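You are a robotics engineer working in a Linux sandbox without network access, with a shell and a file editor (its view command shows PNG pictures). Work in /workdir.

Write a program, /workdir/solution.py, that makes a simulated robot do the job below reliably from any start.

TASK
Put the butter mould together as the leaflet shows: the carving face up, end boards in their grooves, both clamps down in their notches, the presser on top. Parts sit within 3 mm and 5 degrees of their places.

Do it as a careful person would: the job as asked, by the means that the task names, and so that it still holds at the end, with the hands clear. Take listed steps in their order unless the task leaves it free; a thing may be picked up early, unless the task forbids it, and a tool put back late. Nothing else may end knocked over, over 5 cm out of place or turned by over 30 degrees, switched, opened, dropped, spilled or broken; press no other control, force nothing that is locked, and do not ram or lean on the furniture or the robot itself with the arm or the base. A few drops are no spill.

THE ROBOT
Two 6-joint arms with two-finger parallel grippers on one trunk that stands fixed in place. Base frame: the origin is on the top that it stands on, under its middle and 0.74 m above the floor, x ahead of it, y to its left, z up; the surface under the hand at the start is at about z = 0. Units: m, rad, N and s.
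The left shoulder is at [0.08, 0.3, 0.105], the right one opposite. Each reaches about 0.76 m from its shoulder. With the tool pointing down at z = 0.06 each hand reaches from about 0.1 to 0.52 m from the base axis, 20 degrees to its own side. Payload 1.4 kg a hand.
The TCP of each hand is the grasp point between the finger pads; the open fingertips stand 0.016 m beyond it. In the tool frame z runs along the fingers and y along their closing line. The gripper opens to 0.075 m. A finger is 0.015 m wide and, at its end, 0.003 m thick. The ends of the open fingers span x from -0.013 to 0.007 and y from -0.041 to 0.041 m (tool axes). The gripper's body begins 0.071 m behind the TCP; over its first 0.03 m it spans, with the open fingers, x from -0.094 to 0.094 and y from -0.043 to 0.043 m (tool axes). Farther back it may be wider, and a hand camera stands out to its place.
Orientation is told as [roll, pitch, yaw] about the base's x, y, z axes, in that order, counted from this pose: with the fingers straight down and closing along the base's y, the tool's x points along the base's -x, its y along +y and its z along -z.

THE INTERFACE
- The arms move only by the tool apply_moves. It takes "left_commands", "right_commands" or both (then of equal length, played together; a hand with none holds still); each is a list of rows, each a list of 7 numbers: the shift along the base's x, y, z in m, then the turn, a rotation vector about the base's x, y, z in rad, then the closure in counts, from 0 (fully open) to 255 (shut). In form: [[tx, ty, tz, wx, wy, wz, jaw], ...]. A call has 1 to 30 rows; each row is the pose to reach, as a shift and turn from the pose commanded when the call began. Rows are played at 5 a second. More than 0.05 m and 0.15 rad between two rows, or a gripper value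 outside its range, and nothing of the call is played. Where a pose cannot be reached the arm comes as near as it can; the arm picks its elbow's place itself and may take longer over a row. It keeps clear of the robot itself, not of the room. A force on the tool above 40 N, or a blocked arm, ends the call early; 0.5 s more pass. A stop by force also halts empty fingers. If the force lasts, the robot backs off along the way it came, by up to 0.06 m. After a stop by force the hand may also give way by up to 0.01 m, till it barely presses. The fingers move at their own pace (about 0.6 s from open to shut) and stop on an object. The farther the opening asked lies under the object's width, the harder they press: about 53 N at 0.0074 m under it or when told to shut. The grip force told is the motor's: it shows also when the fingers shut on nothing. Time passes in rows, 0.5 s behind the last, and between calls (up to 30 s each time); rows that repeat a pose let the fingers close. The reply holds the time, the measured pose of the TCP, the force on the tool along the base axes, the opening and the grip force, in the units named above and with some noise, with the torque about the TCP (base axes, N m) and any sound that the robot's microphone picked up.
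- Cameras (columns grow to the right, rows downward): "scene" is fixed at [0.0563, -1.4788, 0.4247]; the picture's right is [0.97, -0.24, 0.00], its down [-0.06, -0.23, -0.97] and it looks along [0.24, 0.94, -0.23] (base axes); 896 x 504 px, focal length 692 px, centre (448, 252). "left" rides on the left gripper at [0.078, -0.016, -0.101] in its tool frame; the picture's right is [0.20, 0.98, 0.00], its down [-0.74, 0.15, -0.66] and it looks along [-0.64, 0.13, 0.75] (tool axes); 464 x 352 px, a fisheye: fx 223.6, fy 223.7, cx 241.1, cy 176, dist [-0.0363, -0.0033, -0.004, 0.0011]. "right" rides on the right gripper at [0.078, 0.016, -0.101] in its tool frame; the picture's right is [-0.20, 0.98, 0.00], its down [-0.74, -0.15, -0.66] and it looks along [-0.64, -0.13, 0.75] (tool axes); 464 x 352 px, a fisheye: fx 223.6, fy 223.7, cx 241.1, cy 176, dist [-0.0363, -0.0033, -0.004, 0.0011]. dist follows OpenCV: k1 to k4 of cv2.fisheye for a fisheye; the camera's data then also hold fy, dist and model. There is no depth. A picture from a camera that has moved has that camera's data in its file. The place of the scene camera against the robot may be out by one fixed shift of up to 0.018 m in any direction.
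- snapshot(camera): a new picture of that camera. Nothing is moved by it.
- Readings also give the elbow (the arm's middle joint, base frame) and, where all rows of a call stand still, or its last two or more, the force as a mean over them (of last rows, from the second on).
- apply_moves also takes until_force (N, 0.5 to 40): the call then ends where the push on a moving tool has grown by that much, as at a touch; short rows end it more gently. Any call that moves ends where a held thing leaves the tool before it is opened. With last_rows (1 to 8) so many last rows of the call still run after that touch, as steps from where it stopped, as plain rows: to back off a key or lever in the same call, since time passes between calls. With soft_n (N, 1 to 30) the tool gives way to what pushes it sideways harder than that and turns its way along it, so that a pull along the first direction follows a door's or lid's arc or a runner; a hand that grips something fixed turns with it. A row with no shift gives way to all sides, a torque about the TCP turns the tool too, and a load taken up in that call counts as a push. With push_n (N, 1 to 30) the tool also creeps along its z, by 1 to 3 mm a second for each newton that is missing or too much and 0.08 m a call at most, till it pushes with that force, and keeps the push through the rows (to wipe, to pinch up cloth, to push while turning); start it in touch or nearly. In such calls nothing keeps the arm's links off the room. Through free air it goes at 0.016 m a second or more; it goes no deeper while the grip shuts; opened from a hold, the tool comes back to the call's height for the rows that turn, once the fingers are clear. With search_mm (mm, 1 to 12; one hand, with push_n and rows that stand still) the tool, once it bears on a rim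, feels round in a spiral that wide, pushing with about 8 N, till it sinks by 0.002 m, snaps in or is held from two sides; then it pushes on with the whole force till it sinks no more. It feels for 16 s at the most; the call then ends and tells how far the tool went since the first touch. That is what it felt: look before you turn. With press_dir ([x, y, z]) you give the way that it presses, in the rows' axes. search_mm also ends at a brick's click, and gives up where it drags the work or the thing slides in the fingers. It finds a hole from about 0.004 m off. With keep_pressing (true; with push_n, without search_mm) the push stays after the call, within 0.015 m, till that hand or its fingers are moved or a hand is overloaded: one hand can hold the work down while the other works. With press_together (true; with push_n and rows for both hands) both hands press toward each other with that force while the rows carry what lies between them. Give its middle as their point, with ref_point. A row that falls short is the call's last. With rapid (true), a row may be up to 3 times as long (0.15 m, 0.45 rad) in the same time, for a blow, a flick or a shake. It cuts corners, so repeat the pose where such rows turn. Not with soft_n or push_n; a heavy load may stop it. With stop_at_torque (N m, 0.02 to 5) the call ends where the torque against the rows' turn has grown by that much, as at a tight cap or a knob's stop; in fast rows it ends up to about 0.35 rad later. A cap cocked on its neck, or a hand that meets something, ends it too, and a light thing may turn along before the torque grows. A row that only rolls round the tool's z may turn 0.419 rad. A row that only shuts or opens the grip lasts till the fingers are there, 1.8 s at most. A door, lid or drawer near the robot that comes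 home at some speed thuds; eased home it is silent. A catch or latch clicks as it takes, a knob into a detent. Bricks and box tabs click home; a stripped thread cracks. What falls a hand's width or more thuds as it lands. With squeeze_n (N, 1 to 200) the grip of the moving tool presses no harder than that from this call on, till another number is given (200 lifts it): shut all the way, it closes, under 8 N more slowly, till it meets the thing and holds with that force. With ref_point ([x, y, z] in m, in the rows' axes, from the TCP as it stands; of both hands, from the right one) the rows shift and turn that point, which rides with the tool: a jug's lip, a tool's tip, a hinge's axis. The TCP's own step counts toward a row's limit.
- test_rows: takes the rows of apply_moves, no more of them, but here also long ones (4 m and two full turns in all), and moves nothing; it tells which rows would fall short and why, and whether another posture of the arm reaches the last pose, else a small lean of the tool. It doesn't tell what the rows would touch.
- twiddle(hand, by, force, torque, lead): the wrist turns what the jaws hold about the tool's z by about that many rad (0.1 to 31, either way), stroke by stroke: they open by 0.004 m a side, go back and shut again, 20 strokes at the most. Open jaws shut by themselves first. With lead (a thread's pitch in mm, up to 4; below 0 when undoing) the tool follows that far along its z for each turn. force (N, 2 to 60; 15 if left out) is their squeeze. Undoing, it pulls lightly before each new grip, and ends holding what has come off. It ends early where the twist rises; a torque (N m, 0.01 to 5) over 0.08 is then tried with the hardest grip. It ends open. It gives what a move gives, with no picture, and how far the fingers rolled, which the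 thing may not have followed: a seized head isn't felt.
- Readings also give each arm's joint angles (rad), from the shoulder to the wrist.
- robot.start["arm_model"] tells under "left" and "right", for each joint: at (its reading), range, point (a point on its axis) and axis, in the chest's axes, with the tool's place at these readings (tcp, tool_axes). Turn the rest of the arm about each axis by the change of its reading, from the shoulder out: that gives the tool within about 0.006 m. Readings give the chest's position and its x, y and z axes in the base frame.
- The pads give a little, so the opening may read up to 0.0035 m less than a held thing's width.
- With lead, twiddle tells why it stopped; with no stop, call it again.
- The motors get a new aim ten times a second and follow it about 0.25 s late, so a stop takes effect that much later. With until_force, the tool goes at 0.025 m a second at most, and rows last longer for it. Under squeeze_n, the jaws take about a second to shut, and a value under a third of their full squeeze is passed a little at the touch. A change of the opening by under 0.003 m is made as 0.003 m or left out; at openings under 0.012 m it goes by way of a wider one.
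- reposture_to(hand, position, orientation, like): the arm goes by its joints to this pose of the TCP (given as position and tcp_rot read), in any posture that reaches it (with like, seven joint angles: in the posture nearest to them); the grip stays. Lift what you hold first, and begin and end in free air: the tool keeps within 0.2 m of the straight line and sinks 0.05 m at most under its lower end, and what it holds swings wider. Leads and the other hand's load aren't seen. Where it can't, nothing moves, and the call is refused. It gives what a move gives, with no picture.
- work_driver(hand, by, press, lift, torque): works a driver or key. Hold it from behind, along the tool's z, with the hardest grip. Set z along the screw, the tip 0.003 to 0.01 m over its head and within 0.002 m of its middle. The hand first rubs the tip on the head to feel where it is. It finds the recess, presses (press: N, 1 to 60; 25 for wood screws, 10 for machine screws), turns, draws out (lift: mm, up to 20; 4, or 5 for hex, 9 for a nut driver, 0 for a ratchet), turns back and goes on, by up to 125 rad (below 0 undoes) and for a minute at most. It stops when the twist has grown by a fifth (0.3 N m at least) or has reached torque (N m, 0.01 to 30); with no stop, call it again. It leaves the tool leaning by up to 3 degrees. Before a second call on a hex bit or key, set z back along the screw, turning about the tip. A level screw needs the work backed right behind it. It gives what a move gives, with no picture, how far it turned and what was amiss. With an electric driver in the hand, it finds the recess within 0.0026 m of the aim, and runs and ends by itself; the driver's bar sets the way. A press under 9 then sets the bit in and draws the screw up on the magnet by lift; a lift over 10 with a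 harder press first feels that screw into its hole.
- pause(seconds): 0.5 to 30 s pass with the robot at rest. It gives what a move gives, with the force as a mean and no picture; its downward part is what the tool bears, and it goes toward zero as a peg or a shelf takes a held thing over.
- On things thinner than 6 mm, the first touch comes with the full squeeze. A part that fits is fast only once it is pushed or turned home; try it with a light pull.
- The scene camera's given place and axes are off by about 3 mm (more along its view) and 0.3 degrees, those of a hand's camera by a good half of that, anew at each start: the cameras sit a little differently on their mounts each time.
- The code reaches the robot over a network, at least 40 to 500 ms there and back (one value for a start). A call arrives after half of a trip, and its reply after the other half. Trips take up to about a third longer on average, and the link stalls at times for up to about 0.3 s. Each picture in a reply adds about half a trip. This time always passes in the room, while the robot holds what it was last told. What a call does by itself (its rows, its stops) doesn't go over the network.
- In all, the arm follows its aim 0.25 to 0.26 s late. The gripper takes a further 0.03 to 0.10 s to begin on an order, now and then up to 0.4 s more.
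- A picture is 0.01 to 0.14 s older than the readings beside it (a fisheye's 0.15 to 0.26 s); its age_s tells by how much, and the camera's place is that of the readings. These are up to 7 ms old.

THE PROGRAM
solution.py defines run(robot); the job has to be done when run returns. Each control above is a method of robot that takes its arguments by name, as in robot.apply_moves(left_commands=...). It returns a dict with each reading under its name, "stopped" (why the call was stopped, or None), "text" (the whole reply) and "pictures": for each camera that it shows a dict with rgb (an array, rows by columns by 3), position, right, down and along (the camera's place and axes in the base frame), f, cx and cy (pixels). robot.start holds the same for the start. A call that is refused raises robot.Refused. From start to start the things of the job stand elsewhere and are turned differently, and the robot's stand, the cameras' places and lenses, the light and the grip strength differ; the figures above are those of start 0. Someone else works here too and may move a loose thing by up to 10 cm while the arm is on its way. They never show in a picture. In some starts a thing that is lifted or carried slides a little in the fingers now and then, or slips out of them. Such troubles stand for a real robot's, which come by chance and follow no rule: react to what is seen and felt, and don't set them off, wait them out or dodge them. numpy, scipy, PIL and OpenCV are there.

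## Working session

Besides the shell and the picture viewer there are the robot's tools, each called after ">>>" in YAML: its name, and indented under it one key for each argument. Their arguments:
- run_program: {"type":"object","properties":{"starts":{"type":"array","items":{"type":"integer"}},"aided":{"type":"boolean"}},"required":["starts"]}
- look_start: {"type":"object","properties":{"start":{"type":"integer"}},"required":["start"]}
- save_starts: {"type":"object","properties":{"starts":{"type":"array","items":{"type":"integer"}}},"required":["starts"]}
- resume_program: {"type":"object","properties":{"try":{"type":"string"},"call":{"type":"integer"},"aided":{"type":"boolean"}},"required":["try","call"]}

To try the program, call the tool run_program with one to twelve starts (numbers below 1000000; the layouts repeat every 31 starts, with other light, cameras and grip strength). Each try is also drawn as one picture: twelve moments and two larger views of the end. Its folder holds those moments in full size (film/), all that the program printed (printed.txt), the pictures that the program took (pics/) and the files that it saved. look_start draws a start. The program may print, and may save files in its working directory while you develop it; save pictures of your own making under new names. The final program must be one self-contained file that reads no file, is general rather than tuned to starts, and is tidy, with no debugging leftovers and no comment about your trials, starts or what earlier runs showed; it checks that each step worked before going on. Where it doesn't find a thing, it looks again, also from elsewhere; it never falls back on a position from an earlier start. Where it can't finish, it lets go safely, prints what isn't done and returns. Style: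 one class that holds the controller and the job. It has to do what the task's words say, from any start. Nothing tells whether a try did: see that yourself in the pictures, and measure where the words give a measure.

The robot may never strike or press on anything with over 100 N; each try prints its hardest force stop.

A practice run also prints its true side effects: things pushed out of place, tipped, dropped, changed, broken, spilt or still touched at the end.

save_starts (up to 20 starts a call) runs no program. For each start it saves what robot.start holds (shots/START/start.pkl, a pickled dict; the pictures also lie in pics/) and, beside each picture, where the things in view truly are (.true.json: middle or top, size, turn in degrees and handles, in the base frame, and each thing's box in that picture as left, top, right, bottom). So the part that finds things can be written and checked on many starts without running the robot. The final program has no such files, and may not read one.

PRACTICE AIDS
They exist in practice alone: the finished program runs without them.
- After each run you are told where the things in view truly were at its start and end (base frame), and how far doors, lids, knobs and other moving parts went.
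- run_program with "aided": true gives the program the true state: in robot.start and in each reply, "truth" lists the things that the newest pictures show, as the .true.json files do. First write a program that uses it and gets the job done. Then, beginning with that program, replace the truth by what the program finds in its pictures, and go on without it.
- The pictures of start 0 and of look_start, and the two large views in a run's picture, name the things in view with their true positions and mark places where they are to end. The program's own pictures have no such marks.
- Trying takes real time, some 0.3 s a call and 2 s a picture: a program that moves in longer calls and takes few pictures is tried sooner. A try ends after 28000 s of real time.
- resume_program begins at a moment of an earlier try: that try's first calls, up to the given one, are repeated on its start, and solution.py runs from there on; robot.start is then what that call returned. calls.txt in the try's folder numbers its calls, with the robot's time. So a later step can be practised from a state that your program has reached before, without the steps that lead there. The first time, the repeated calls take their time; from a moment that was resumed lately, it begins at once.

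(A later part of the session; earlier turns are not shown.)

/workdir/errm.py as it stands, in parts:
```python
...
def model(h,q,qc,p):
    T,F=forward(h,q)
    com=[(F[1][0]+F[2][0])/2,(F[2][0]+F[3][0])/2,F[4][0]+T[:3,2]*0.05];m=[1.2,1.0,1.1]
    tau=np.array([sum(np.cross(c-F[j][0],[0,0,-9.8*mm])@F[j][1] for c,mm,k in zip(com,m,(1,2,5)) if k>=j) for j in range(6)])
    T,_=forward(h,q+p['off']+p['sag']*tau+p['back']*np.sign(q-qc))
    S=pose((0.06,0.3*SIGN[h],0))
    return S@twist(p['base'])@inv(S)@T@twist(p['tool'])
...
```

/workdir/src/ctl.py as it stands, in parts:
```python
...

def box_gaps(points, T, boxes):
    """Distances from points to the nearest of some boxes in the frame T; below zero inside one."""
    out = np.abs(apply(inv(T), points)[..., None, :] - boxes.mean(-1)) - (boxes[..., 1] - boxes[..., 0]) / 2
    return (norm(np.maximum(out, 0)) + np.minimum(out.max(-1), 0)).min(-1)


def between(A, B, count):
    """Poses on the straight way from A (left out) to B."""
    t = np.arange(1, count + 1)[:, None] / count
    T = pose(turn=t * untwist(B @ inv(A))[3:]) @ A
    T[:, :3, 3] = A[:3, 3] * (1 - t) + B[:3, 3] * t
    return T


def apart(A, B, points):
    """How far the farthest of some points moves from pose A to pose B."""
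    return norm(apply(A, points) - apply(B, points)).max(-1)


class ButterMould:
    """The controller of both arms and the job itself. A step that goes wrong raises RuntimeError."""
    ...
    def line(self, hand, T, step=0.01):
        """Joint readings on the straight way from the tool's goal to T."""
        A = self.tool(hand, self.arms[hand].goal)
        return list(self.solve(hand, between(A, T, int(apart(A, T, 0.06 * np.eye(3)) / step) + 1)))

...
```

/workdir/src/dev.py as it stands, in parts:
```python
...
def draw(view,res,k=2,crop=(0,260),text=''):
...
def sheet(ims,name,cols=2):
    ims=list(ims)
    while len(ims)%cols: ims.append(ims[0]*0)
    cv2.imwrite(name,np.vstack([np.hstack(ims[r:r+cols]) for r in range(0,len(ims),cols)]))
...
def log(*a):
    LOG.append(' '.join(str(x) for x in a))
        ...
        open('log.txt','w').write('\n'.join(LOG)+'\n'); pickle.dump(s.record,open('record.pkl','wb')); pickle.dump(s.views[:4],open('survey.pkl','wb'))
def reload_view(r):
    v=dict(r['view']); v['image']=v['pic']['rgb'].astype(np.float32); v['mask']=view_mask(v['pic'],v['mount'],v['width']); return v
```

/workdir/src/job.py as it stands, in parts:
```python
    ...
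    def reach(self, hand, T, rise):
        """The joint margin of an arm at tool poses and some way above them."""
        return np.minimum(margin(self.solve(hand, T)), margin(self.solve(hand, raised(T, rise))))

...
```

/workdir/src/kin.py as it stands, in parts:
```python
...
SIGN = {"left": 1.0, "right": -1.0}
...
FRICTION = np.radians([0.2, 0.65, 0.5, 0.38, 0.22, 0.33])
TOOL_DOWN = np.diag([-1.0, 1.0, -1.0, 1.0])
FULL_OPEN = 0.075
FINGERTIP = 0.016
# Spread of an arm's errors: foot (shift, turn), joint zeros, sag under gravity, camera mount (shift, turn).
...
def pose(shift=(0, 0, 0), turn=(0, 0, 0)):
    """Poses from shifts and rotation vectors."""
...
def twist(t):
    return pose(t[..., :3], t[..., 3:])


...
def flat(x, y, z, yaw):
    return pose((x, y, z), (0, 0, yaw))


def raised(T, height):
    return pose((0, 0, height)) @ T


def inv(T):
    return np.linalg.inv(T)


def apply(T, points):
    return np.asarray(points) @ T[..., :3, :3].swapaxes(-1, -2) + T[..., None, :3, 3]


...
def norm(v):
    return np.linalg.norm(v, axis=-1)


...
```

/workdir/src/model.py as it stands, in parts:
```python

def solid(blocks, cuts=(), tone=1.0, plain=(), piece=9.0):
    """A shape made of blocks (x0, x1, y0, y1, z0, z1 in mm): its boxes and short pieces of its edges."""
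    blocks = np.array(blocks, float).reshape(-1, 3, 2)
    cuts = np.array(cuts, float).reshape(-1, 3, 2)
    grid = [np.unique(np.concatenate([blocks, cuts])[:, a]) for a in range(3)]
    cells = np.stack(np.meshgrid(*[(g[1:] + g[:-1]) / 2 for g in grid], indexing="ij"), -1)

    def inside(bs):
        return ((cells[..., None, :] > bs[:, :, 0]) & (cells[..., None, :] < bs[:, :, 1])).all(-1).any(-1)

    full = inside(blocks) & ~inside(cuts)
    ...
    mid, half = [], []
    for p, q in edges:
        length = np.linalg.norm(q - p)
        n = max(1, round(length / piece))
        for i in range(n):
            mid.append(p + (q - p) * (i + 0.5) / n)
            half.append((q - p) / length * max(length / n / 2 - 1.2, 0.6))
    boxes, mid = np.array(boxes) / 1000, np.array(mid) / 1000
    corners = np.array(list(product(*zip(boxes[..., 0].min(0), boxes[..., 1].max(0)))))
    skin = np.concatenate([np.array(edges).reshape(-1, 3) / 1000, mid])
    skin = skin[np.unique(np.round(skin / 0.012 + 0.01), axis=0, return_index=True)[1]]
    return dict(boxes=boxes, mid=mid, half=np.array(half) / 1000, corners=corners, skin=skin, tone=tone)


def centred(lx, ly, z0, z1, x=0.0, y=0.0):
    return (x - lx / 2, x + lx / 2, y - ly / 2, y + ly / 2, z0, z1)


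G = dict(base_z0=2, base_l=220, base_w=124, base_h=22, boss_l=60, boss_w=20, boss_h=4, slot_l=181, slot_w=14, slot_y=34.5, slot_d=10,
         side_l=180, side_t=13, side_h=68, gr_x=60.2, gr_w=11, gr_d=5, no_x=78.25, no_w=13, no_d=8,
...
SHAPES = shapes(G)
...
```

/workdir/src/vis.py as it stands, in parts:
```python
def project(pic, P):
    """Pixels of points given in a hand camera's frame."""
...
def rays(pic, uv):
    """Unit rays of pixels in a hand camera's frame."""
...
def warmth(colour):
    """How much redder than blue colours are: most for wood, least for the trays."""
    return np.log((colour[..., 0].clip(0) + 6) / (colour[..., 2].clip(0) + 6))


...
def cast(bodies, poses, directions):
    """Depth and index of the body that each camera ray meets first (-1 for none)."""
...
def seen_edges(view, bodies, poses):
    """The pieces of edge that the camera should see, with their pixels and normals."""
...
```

View /workdir/v/a.png

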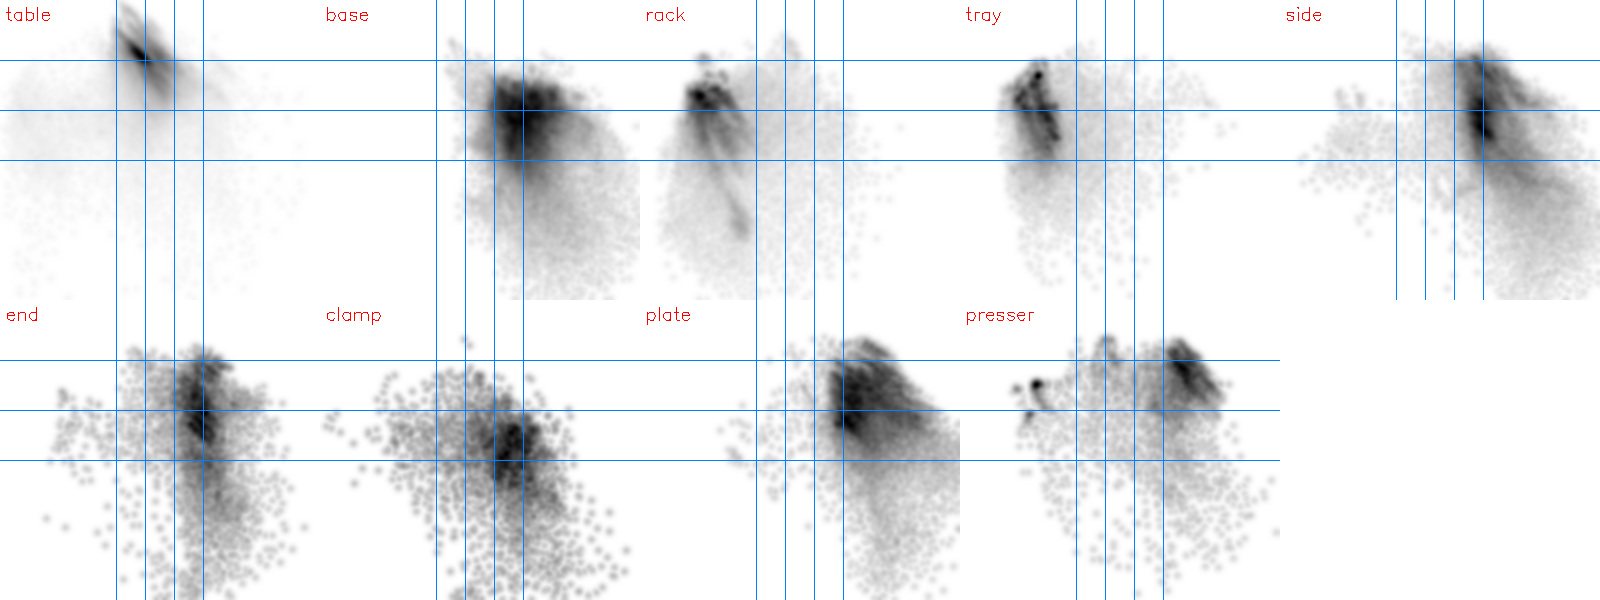

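```bash
cd /workdir && rm -rf old2 && cp -r src old2 && python3 - <<'E'
s=open('src/kin.py').read()
s=s.replace('''def raised(T, height):
    return pose((0, 0, height)) @ T
''','''def raised(T, height):
    return pose(np.multiply.outer(height, (0, 0, 1))) @ T
''')
s=s.replace('''TOOL_DOWN = np.diag([-1.0, 1.0, -1.0, 1.0])
''','''TOOL_DOWN = np.diag([-1.0, 1.0, -1.0, 1.0])
TRAVEL_HEIGHT = 0.11
''')
open('src/kin.py','w').write(s)

s=open('src/model.py').read()
s=s[:s.index('G = dict(')]
s=s.replace('''    corners = np.array(list(product(*zip(boxes[..., 0].min(0), boxes[..., 1].max(0)))))
''','''    low, high = blocks[..., 0].min(0) / 1000, blocks[..., 1].max(0) / 1000
    core = np.random.default_rng(0).uniform(low, high, (200, 3))
''').replace('''    return dict(boxes=boxes, mid=mid, half=np.array(half) / 1000, corners=corners, skin=skin, tone=tone)
''','''    return SimpleNamespace(boxes=boxes, mid=mid, half=np.array(half) / 1000, skin=skin, tone=tone, middle=(low + high) / 2, size=high - low,
                           corners=np.array(list(product(*zip(low, high)))), core=core[box_gaps(core, np.eye(4), boxes) < 0][:40])
''').replace('''    """A shape made of blocks (x0, x1, y0, y1, z0, z1 in mm): its boxes and short pieces of its edges."""''',
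'''    """A shape made of blocks less cuts (x0, x1, y0, y1, z0, z1 in mm), with short pieces of its edges.

    Plain blocks take room but show no edges to fit; the tone is 1 for wood and -1 for the grey boards.
    """''').replace('''    skin = np.concatenate([np.array(edges).reshape(-1, 3) / 1000, mid])
''','''    skin = np.concatenate([np.array(edges).reshape(-1, 3) / 1000, mid])
''')
s=s.replace('''

def solid(''','''

def box_gaps(points, T, boxes):
    """Distances from points to the nearest of some boxes in the frame T; below zero inside one."""
    out = np.abs(apply(inv(T), points)[..., None, :] - boxes.mean(-1)) - (boxes[..., 1] - boxes[..., 0]) / 2
    return (norm(np.maximum(out, 0)) + np.minimum(out.max(-1), 0)).min(-1)


def hand_balls(hand, width):
    """Balls (x, y, z, radius) that cover a gripper, in its tool frame."""
    t = np.linspace(0, 1, 8)[:, None]
    ribs = (((6, 0, 16), (6, 0, -65)), ((6, 3, 16), (6, 27, -65)), ((-9, 1.5, 16), (-55, 3, -42)))
    finger = np.concatenate([np.array(a) * (1 - t) + np.array(b) * t for a, b in ribs]) + (0, width * 500, 0)
    fingers = np.pad(np.concatenate([finger, finger * (1, -1, 1)]), ((0, 0), (0, 1)))
    body = [(x, y, -92, 26) for x in (-68, -20) for y in (-22, 22)]
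    body += [(30, 0, -100, 25), (72, -16 * SIGN[hand], -108, 30), (-44, 0, -130, 48), (-44, 0, -180, 48)]
    return np.concatenate([fingers, body]) / 1000


def solid(''',1)
s+='''SHAPES = dict(
    base=solid([centred(220, 124, 1, 22)], [centred(181.2, 14, 12, 22, y=y) for y in (34.6, -34.6)], plain=[centred(60, 20, 22, 28)]),
    plate=solid([centred(109, 55, 0, 16)]),
    side=solid([centred(180, 13, 0, 68)],
               [centred(11, 10, 0, 68, x, 6.5) for x in (60.1, -60.1)] + [centred(13, 13, 60, 68, x) for x in (78.2, -78.2)]),
    end=solid([centred(65, 10, 0, 58)]),
    clamp=solid([centred(105, 12, 0, 52)], [centred(83.4, 12, 0, 31.5)]),
    presser=solid([centred(108, 53, 0, 20), centred(132, 82, 12, 20)], plain=[centred(24, 24, 20, 60)]),
    rack=solid([centred(270, 280, 0, 8)], tone=-1.0, piece=20.0,
               plain=[centred(104, 24, 8, 17, y=y) for y in (-95, -25)] + [centred(44, 21, 8, 17, x, 55) for x in (-58, 58)]),
    tray=solid([centred(270, 280, 0, 8)], tone=-1.0, piece=20.0, plain=[centred(14, 23, 8, 15, x, -100) for x in (-113, -19, 19, 113)]))
HALF_TURN = flat(0, 0, 0, np.pi)
CUBE = pose(turn=Rotation.create_group("O").as_rotvec())

# The things that lie flat on the table and serve to calibrate the arms, each with the parts that stand in its holders.
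LANDMARKS = dict(
    rack=[("side", flat(0, y, 0.008, np.pi)) for y in (-0.095, -0.025)] + [("end", flat(x, 0.055, 0.008, 0)) for x in (0.058, -0.058)],
    tray=[("clamp", flat(x, -0.1, 0.008, 0)) for x in (0.066, -0.066)],
    base=[])
# The leaflet's steps: each part and its seats in the base's frame.
STEPS = dict(
    plate=[flat(0, 0, 0.022, 0)],
    side=[flat(0, -0.0346, 0.012, 0), flat(0, 0.0346, 0.012, np.pi)],
    end=[flat(x, 0, 0.022, np.pi / 2) for x in (0.0601, -0.0601)],
    clamp=[flat(x, 0, 0.042, np.pi / 2) for x in (0.0782, -0.0782)],
    presser=[flat(0, 0, 0.068, 0)])
# Per part: the block that is pinched (mm) and how deep the fingertips go on it, how much wider than it the fingers come
# and leave, and the heights over its seat at which it has to find an opening.
PARTS = dict(
    base=SimpleNamespace(pinch=centred(60, 55.2, 12, 22), depth=0.008, come=0.011, leave=0.010, entries=()),
    plate=SimpleNamespace(pinch=centred(109, 55, 0, 16), depth=0.030, come=0.014, leave=0.014, entries=(0.007,)),
    side=SimpleNamespace(pinch=centred(180, 13, 0, 68), depth=0.036, come=0.023, leave=0.017, entries=(0.010,)),
    end=SimpleNamespace(pinch=centred(65, 10, 0, 58), depth=0.034, come=0.024, leave=0.018, entries=(0.058,)),
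    clamp=SimpleNamespace(pinch=centred(105, 12, 30.5, 52), depth=0.020, come=0.022, leave=0.007, entries=(0.038, 0.008)),
    presser=SimpleNamespace(pinch=centred(0, 27, 20, 60), depth=0.026, come=0.028, leave=0.028, entries=(0.012,)))

# Boxes to keep clear of: the table, the robot's trunk and its arms' feet; in the tray's frame, the leaflet behind it and
# the cloth at its side; and, as long as the tray is not found, the far half of the table.
FIXTURES = np.array([(-1000, 2000, -2000, 2000, -100, 0), (-100, 55, -60, 60, 0, 600), (10, 110, 250, 350, 0, 150),
                     (10, 110, -350, -250, 0, 150)]).reshape(-1, 3, 2) / 1000
BESIDE_TRAY = np.array([(-150, 300, 148 + 25 * k, 400, 0, 45 * (k + 1)) for k in range(6)]
                       + [(165 + 25 * k, 400, -190, 80, 0, 42 * (k + 1)) for k in range(3)]).reshape(-1, 3, 2) / 1000
FAR_HALF = np.array([(430 + 25 * k, 1000, -1000, 1000, 0, 45 * (k + 1)) for k in range(6)]).reshape(-1, 3, 2) / 1000
# The places that the cameras look at, one after the other, to cover the table within reach.
OUTLOOKS = ((0.33, 0.22), (0.33, -0.44), (0.28, -0.13), (0.35, 0.55))

# How far a thing may be from where it is believed to be: one-sigma shifts, and turns in degrees, in its own frame.
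LOOSE = ((0.005, 0.005, 0.004), (3, 3, 3))
FLAT = ((0.004, 0.004, 0), (0, 0, 2))
IN_HOLDER = ((0.0015, 0.0005, 0.0002), (1, 0.2, 0.5))
IN_SEAT = ((0.0005, 0.0005, 0.0003), (0.8, 0.2, 0.3))
LET_GO = ((0.001, 0.001, 0.002), (1, 1, 0.5))
IN_HAND = ((0.0007, 0.0012, 0.0007), (0.5, 0.5, 0.5))
SLID = ((0.003, 0.001, 0.007), (0.5, 4, 0.5))


def grips_on(kind):
    """All ways to pinch a part, in its own frame.

    Each has the tool's pose, the way along which the hand comes, its depth and width, a cost, and whether it suits the seat.
    """
    part, shape = PARTS[kind], SHAPES[kind]
    box = np.reshape(part.pinch, (3, 2)) / 1000
    yaws = dict(base=(0, 180), presser=range(0, 360, 30)).get(kind)
    found = []
    for turn in CUBE if yaws is None else [flat(0, 0, 0, np.radians(yaw)) for yaw in yaws]:
        length, width, height = np.diff(box)[:, 0] @ np.abs((turn if yaws is None else np.eye(4))[:3, :3])
        if width > FULL_OPEN - 0.005:
            continue
        top = yaws is not None or (turn[2, 2] > 0.9 and abs(turn[1, 1]) > 0.9)
        for shift, tilt in product(np.unique(np.arange(-2, 3) * 0.14 * length), np.radians(np.arange(-30, 41, 5))):
            depth = min(part.depth, height - 0.0015 - 0.008 * abs(tilt) * (kind != "clamp" or not top))
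            tool = pose(box.mean(1)) @ turn @ pose((shift, 0, height / 2 - depth), (0, -tilt, 0)) @ TOOL_DOWN @ pose((0, 0, -FINGERTIP))
            found.append((tool, turn[:3, 2], depth, width, 0.15 * abs(tilt) + 2.5 * abs(shift), top))
    fields = [("tool", float, (4, 4)), ("way", float, 3), ("depth", float), ("width", float), ("cost", float), ("top", bool)]
    grips = np.rec.array(found, dtype=fields)
    pads = apply(grips.tool, np.multiply.outer(grips.width / 2 - 0.002, [(0, 1, 0), (0, -1, 0)]) + (0, 0, FINGERTIP - 0.004))
    body = hand_balls("left", 0)[-8:]
    free = (box_gaps(apply(grips.tool, body[:, :3]), np.eye(4), shape.boxes) - body[:, 3]).min(1) > 0.005
    return grips[free & (box_gaps(pads, np.eye(4), shape.boxes).max(1) < 0.002)]


GRIPS = {kind: grips_on(kind) for kind in PARTS}
'''
open('src/model.py','w').write(s)

s=open('src/vis.py').read()
import re
s=re.sub(r'SHAPES\[([^\n]*?\["kind"\])\]\["(\w+)"\]',r'SHAPES[\1].\2',s)
open('src/vis.py','w').write(s)
E
grep -n SHAPES src/vis.py; python3 -c "
exec(open('src/kin.py').read()+open('src/model.py').read())
for k,g in GRIPS.items(): print(k,len(g),g.top.sum(),np.unique(g.width.round(4)),np.unique(g.depth[g.top].round(3)),len(SHAPES[k].core))"
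```

```text
68:        ends = (SHAPES[body["kind"]].boxes - inv(T)[:3, 3, None])[None] / d[:, None, :, None]
81:    owner = np.concatenate([np.full(len(SHAPES[bodies[i]["kind"]].mid), i) for i in used])
82:    index = np.concatenate([np.arange(len(SHAPES[bodies[i]["kind"]].mid)) for i in used])
83:    mid = np.concatenate([apply(poses[i], SHAPES[bodies[i]["kind"]].mid) for i in used])
84:    half = np.concatenate([SHAPES[bodies[i]["kind"]].half @ poses[i][:3, :3].T for i in used])
98:    tones = np.array([SHAPES[b["kind"]].tone for b in bodies] + [0.0])
base 150 150 [0.0552] [0.003 0.004 0.005 0.006 0.007 0.008] 40
plate 1200 150 [0.016 0.055] [0.009 0.01  0.011 0.012 0.013 0.014] 40
side 832 138 [0.013 0.068] [0.036] 40
end 1800 150 [0.01  0.058 0.065] [0.034] 40
clamp 1198 150 [0.012  0.0215] [0.02] 40
presser 180 180 [0.027] [0.026] 40
```

```bash
cd /workdir && sed -i 's/ \* (kind != "clamp" or not top))/)/' src/model.py && cat > src/srch.py <<'E'


def clues(view, bodies):
    """What a picture shows beyond some known bodies: maps of wood, of grey board, and of edges by their direction."""
    pic, mask, C = view["pic"], view["mask"] > 0, view["C"]
    h, w = mask.shape
    directions = rays(pic, np.stack(np.meshgrid(np.arange(0.5, w, 2), np.arange(0.5, h, 2)), -1))
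    poses = [b["T"] if b.get("held") else inv(C) @ b["T"] for b in bodies]
    tones = np.array([SHAPES[b["kind"]].tone for b in bodies] + [0.0])
    known = tones[cast(bodies, poses, directions.reshape(-1, 3))[1]].reshape(directions.shape[:2])
    down = directions @ C[:3, :3].T
    ground = C[:2, 3] - down[..., :2] * C[2, 3] / np.minimum(down[..., 2:], -1e-3)
    known, ground = known.repeat(2, 0).repeat(2, 1), ground.repeat(2, 0).repeat(2, 1)
    table = mask & (np.abs(ground - (0.3, 0)) < (0.33, 0.8)).all(-1)
    smooth = cv2.GaussianBlur(view["image"], (0, 0), 0.8)
    warm, light = warmth(smooth), np.log(smooth.sum(-1) + 10)
    bare = table & (light > np.percentile(light[table], 60))
    warm, light = warm - np.median(warm[bare]), light - np.median(light[bare])
    wood = np.clip((warm - 0.25 + np.clip(-0.4 * light - 0.3, 0, 0.25)) / 0.1, -1, 1)
    board = np.where(wood > 0, 0, np.clip((-warm - 0.15) / 0.1, -1, 1))
    fresh = np.ones((h, w), np.float32)
    if bodies:
        lines = seen_edges(view, [dict(b, hides=False) for b in bodies], poses)["uv"]
        cv2.polylines(fresh, np.round(lines[:, 2:3] + 1.4 * (lines[:, ::4] - lines[:, 2:3])).astype(np.int32), False, 0.3, 3)
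    slope = np.stack(np.gradient(smooth, axis=(1, 0)), -1) / (norm(smooth) + 40)[..., None, None]
    edges = []
    for angle in np.arange(8) * np.pi / 8:
        along = np.array([np.cos(angle), np.sin(angle)])
        stroke = cv2.line(np.zeros((7, 7), np.float32), *(np.round(3 + s * along).astype(int).tolist() for s in (-3, 3)), 1)
        step = norm(cv2.filter2D(slope @ (along[::-1] * (1, -1)), -1, stroke / stroke.sum()))
        step = np.maximum(step - 1.5 * cv2.filter2D(norm(slope @ along), -1, stroke / stroke.sum()), 0)
        ridge = step > 0.6 * cv2.dilate(step, np.ones((5, 5), np.uint8))
        edges.append((fresh * ridge * step ** 2 / (step ** 2 + 0.012 ** 2)).astype(np.float32))
    blurred = [[(cv2.GaussianBlur(cv2.dilate(e, np.ones((k, k), np.uint8)), (0, 0), 0.5 * k) - 0.35) * mask for e in edges] for k in (5, 3, 1)]
    return dict(edges=np.array(blurred), colour={1.0: np.where(known > 0, np.minimum(wood, 0.1), wood) * mask,
                                                 -1.0: np.where(known < 0, -1, board) * mask}, ground=ground, table=table)


def likeness(view, clue, shape, T, level):
    """How well a shape at poses T (of its middle, in the camera's frame) fits the clues, in pixels of edge."""
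    pic, half = view["pic"], shape.size / 2
    last = np.array(view["mask"].shape[::-1]) - 1
    eye = -(T[:, None, :3, 3] @ T[:, :3, :3])[:, 0]
    u, v = np.round(project(pic, apply(T, shape.core - shape.middle))).astype(int).clip(0, last).T
    area = np.abs(eye) @ (shape.size.prod() / shape.size) * pic["f"] ** 2 / norm(eye) ** 3
    score = area * clue["colour"][shape.tone][v, u].mean(0) / 15
    for axis, a, b in product(range(3), (1, -1), (1, -1)):
        signs = np.roll((0, a, b), axis)
        shown = np.flatnonzero((eye * signs > half).any(1))
        ticks = np.linspace(-1, 1, 2 * int(np.ceil(6 * half[axis] / half.max())) + 1)
        uv = project(pic, apply(T[shown], (signs + np.outer(ticks, np.eye(3)[axis])) * half))
        run = np.diff(uv[:, ::2], axis=1)
        u, v = np.moveaxis(np.round(uv[:, 1::2]).astype(int).clip(0, last), -1, 0)
        direction = np.round(np.arctan2(run[..., 1], run[..., 0]) * 8 / np.pi).astype(int) % 8
        score[shown] += (norm(run) * clue["edges"][level, direction, v, u]).sum(1)
    return score


def search(view, clue, kind, spot, rng, count=40000):
    """The likeliest poses of a thing near a spot, lying on any of its faces or leaning, the best first."""
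    shape, C = SHAPES[kind], view["C"]
    near = clue["table"] & (norm(clue["ground"] - spot) < 0.3) & (clue["colour"][shape.tone] > -0.5)
    if not near.any():
        return []
    v, u = np.nonzero(near)
    chance = np.maximum(clue["colour"][shape.tone][near], 0.15)
    picked = rng.choice(len(u), count, p=chance / chance.sum())
    down = rays(view["pic"], np.c_[u, v][picked]) @ C[:3, :3].T
    T = pose(turn=np.outer(rng.uniform(0, 2 * np.pi, count), (0, 0, 1)))
    support, sway = np.zeros(count), 0.3
    if kind not in LANDMARKS:
        support, sway = rng.choice((0, 0.008, 0.022, 0.04, 0.08), count, p=(0.3, 0.35, 0.2, 0.1, 0.05)), 1.0
        lean = rng.uniform(-0.7, 0.7, count) * (rng.random(count) < 0.4) * (0.4 if kind == "presser" else 1)
        T = T @ pose(turn=lean[:, None] * np.eye(3)[rng.integers(2, size=count)])
    if kind not in LANDMARKS and kind != "presser":
        chance = np.abs(CUBE[:, 2, :3]) @ (1 / shape.size)
        T = T @ CUBE[rng.choice(len(CUBE), count, p=chance / chance.sum())]
    height = support + np.abs(T[:, 2, :3]) @ shape.size / 2
    T[:, :3, 3] = C[:3, 3] + down * ((height - C[2, 3]) / down[:, 2])[:, None]
    T = inv(C) @ T
    score = np.concatenate([likeness(view, clue, shape, some, 0) for some in np.array_split(T, 10)])
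    for keep, level, size in ((400, 0, 2.0), (300, 0, 1.4), (200, 1, 1.0), (150, 1, 0.7), (100, 2, 0.5), (100, 2, 0.35), (100, 2, 0.25)):
        T = T[np.argsort(-score)[:keep]]
        steps = size * rng.normal(size=(keep, 30, 6)) * (0.003, 0.003, 0.003, 0.04 * sway, 0.04 * sway, 0.04) * (rng.random((keep, 30, 6)) < 0.6)
        steps[:, 0] = 0
        tried = T[:, None] @ twist(steps)
        low = C[2] @ tried
        low = low[..., 3] - np.abs(low[..., :3]) @ shape.size / 2
        score = likeness(view, clue, shape, tried.reshape(-1, 4, 4), level).reshape(keep, -1)
        score -= 3000 * np.maximum(np.maximum(-low - 0.015, low - (0.02 if kind in LANDMARKS else 0.095)), 0)
        T, score = tried[np.arange(keep), score.argmax(1)], score.max(1)
    found, corners = [], shape.corners - shape.middle
    for i in np.argsort(-score):
        if score[i] > max(20, 0.6 * score.max()) and all(box_gaps(apply(T[i], corners), F, np.c_[corners[0], corners[-1]][None]).max() > 0.008 for F in found):
            found.append(T[i])
    return [C @ F @ pose(-shape.middle) for F in found[:4]]
E
cat > lib.py <<'E'
import sys,glob,pickle,time
for _f in ('kin','model','vis','srch'): exec(compile(open(f'/workdir/src/{_f}.py').read(),f'/workdir/src/{_f}.py','exec'))
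exec(open('/workdir/src/tools.py').read())
E
python3 - <<'E'
s=open('/workdir/src/dev.py').read()
i=s.index('LOG=[]')
open('/workdir/src/tools.py','w').write(s[:i]+s[s.index('def reload_view'):]+'''def outline(im,view,kind,T,k,col):
    S=SHAPES[kind]; P=inv(view['C'])@T
    for a,b in zip(project(view['pic'],apply(P,S.mid-S.half)),project(view['pic'],apply(P,S.mid+S.half))):
        cv2.line(im,tuple(np.round(((a+.5)*k-.5)*16).astype(int).tolist()),tuple(np.round(((b+.5)*k-.5)*16).astype(int).tolist()),col,1,cv2.LINE_AA,4)
''')
E
cat > t5.py <<'E'
exec(open('lib.py').read())
rng=np.random.default_rng(0); ims=[]
for d in sorted(glob.glob('runs/010_*'))[:int(sys.argv[1])]:
    R=pickle.load(open(d+'/record.pkl','rb')); seen=set()
    for r in R:
        if r['view']['n']>4 or r['view']['n'] in seen or r['view']['n']==1: continue
        seen.add(r['view']['n'])
        v=reload_view(r); spot=[0,0,(0.33,0.22),(0.33,-0.44),(0.28,-0.13)][v['n']]
        t=time.time(); cl=clues(v,[]); t1=time.time()-t
        im=draw(v,None,1.5,(0,270))
        for kind,col in (('rack',(255,255,0)),('base',(0,255,0)),('presser',(0,0,255)),('plate',(255,0,255))):
            t=time.time(); F=search(v,cl,kind,spot,rng); t2=time.time()-t
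            for T in F[:1]: outline(im,v,kind,T,1.5,col)
            print(d[-7:],v['n'],kind,len(F),[round(likeness(v,cl,SHAPES[kind],(inv(v['C'])@T@pose(SHAPES[kind].middle))[None],2)[0]) for T in F],'%.2f %.2f'%(t1,t2))
        ims.append(im)
        if len(seen)==3 and d[-1]=='1':
            a=np.dstack([cl['colour'][-1.0],cl['edges'][2].max(0)*1.5,cl['colour'][1.0]]).clip(0,1)*255
            cv2.imwrite('v/b.png',cv2.resize(a.astype(np.uint8),None,fx=2,fy=2))
sheet(ims,'v/a.png',3)
E
python3 t5.py 3
```

```text
_start1 2 rack 4 [1604, 1548, 1469, 1438] 0.19 0.60
_start1 2 base 4 [338, 323, 315, 314] 0.19 0.52
_start1 2 presser 4 [261, 259, 242, 231] 0.19 0.60
_start1 2 plate 4 [282, 273, 271, 257] 0.19 0.60
_start1 3 rack 4 [1945, 1943, 1932, 1915] 0.18 0.55
_start1 3 base 4 [459, 447, 429, 421] 0.18 0.52
_start1 3 presser 4 [632, 623, 593, 568] 0.18 0.58
_start1 3 plate 4 [473, 442, 438, 430] 0.18 0.64
_start1 4 rack 4 [482, 481, 479, 475] 0.18 0.70
_start1 4 base 4 [904, 889, 880, 853] 0.18 0.56
_start1 4 presser 4 [753, 737, 696, 697] 0.18 0.65
_start1 4 plate 4 [473, 461, 424, 431] 0.18 0.66
_start2 2 rack 4 [1733, 1689, 1669, 1666] 0.18 0.58
_start2 2 base 4 [123, 105, 100, 99] 0.18 0.53
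_start2 2 presser 4 [187, 180, 171, 170] 0.18 0.58
_start2 2 plate 4 [294, 261, 252, 248] 0.18 0.63
_start2 3 rack 4 [1845, 1834, 1839, 1810] 0.17 0.64
_start2 3 base 4 [383, 369, 363, 376] 0.17 0.56
_start2 3 presser 4 [435, 424, 421, 418] 0.17 0.56
_start2 3 plate 4 [403, 398, 394, 386] 0.17 0.57
_start2 4 rack 4 [492, 458, 451, 447] 0.17 0.54
_start2 4 base 4 [1058, 1022, 1012, 993] 0.17 0.52
_start2 4 presser 4 [903, 888, 874, 856] 0.17 0.66
_start2 4 plate 4 [619, 578, 551, 535] 0.17 0.71
_start3 2 rack 4 [1808, 1790, 1787, 1779] 0.18 0.62
_start3 2 base 4 [113, 69, 70, 58] 0.18 0.55
_start3 2 presser 4 [123, 118, 107, 102] 0.18 0.62
_start3 2 plate 4 [232, 228, 224, 222] 0.18 0.68
_start3 3 rack 4 [2344, 2292, 2270, 2263] 0.20 0.60
_start3 3 base 4 [314, 307, 296, 293] 0.20 0.59
_start3 3 presser 4 [369, 362, 342, 341] 0.20 0.62
_start3 3 plate 4 [365, 345, 325, 319] 0.20 0.60
_start3 4 rack 4 [192, 186, 185, 172] 0.18 0.63
_start3 4 base 4 [1050, 1019, 989, 977] 0.18 0.53
_start3 4 presser 4 [890, 867, 842, 841] 0.18 0.65
_start3 4 plate 4 [594, 590, 576, 568] 0.18 0.71
```

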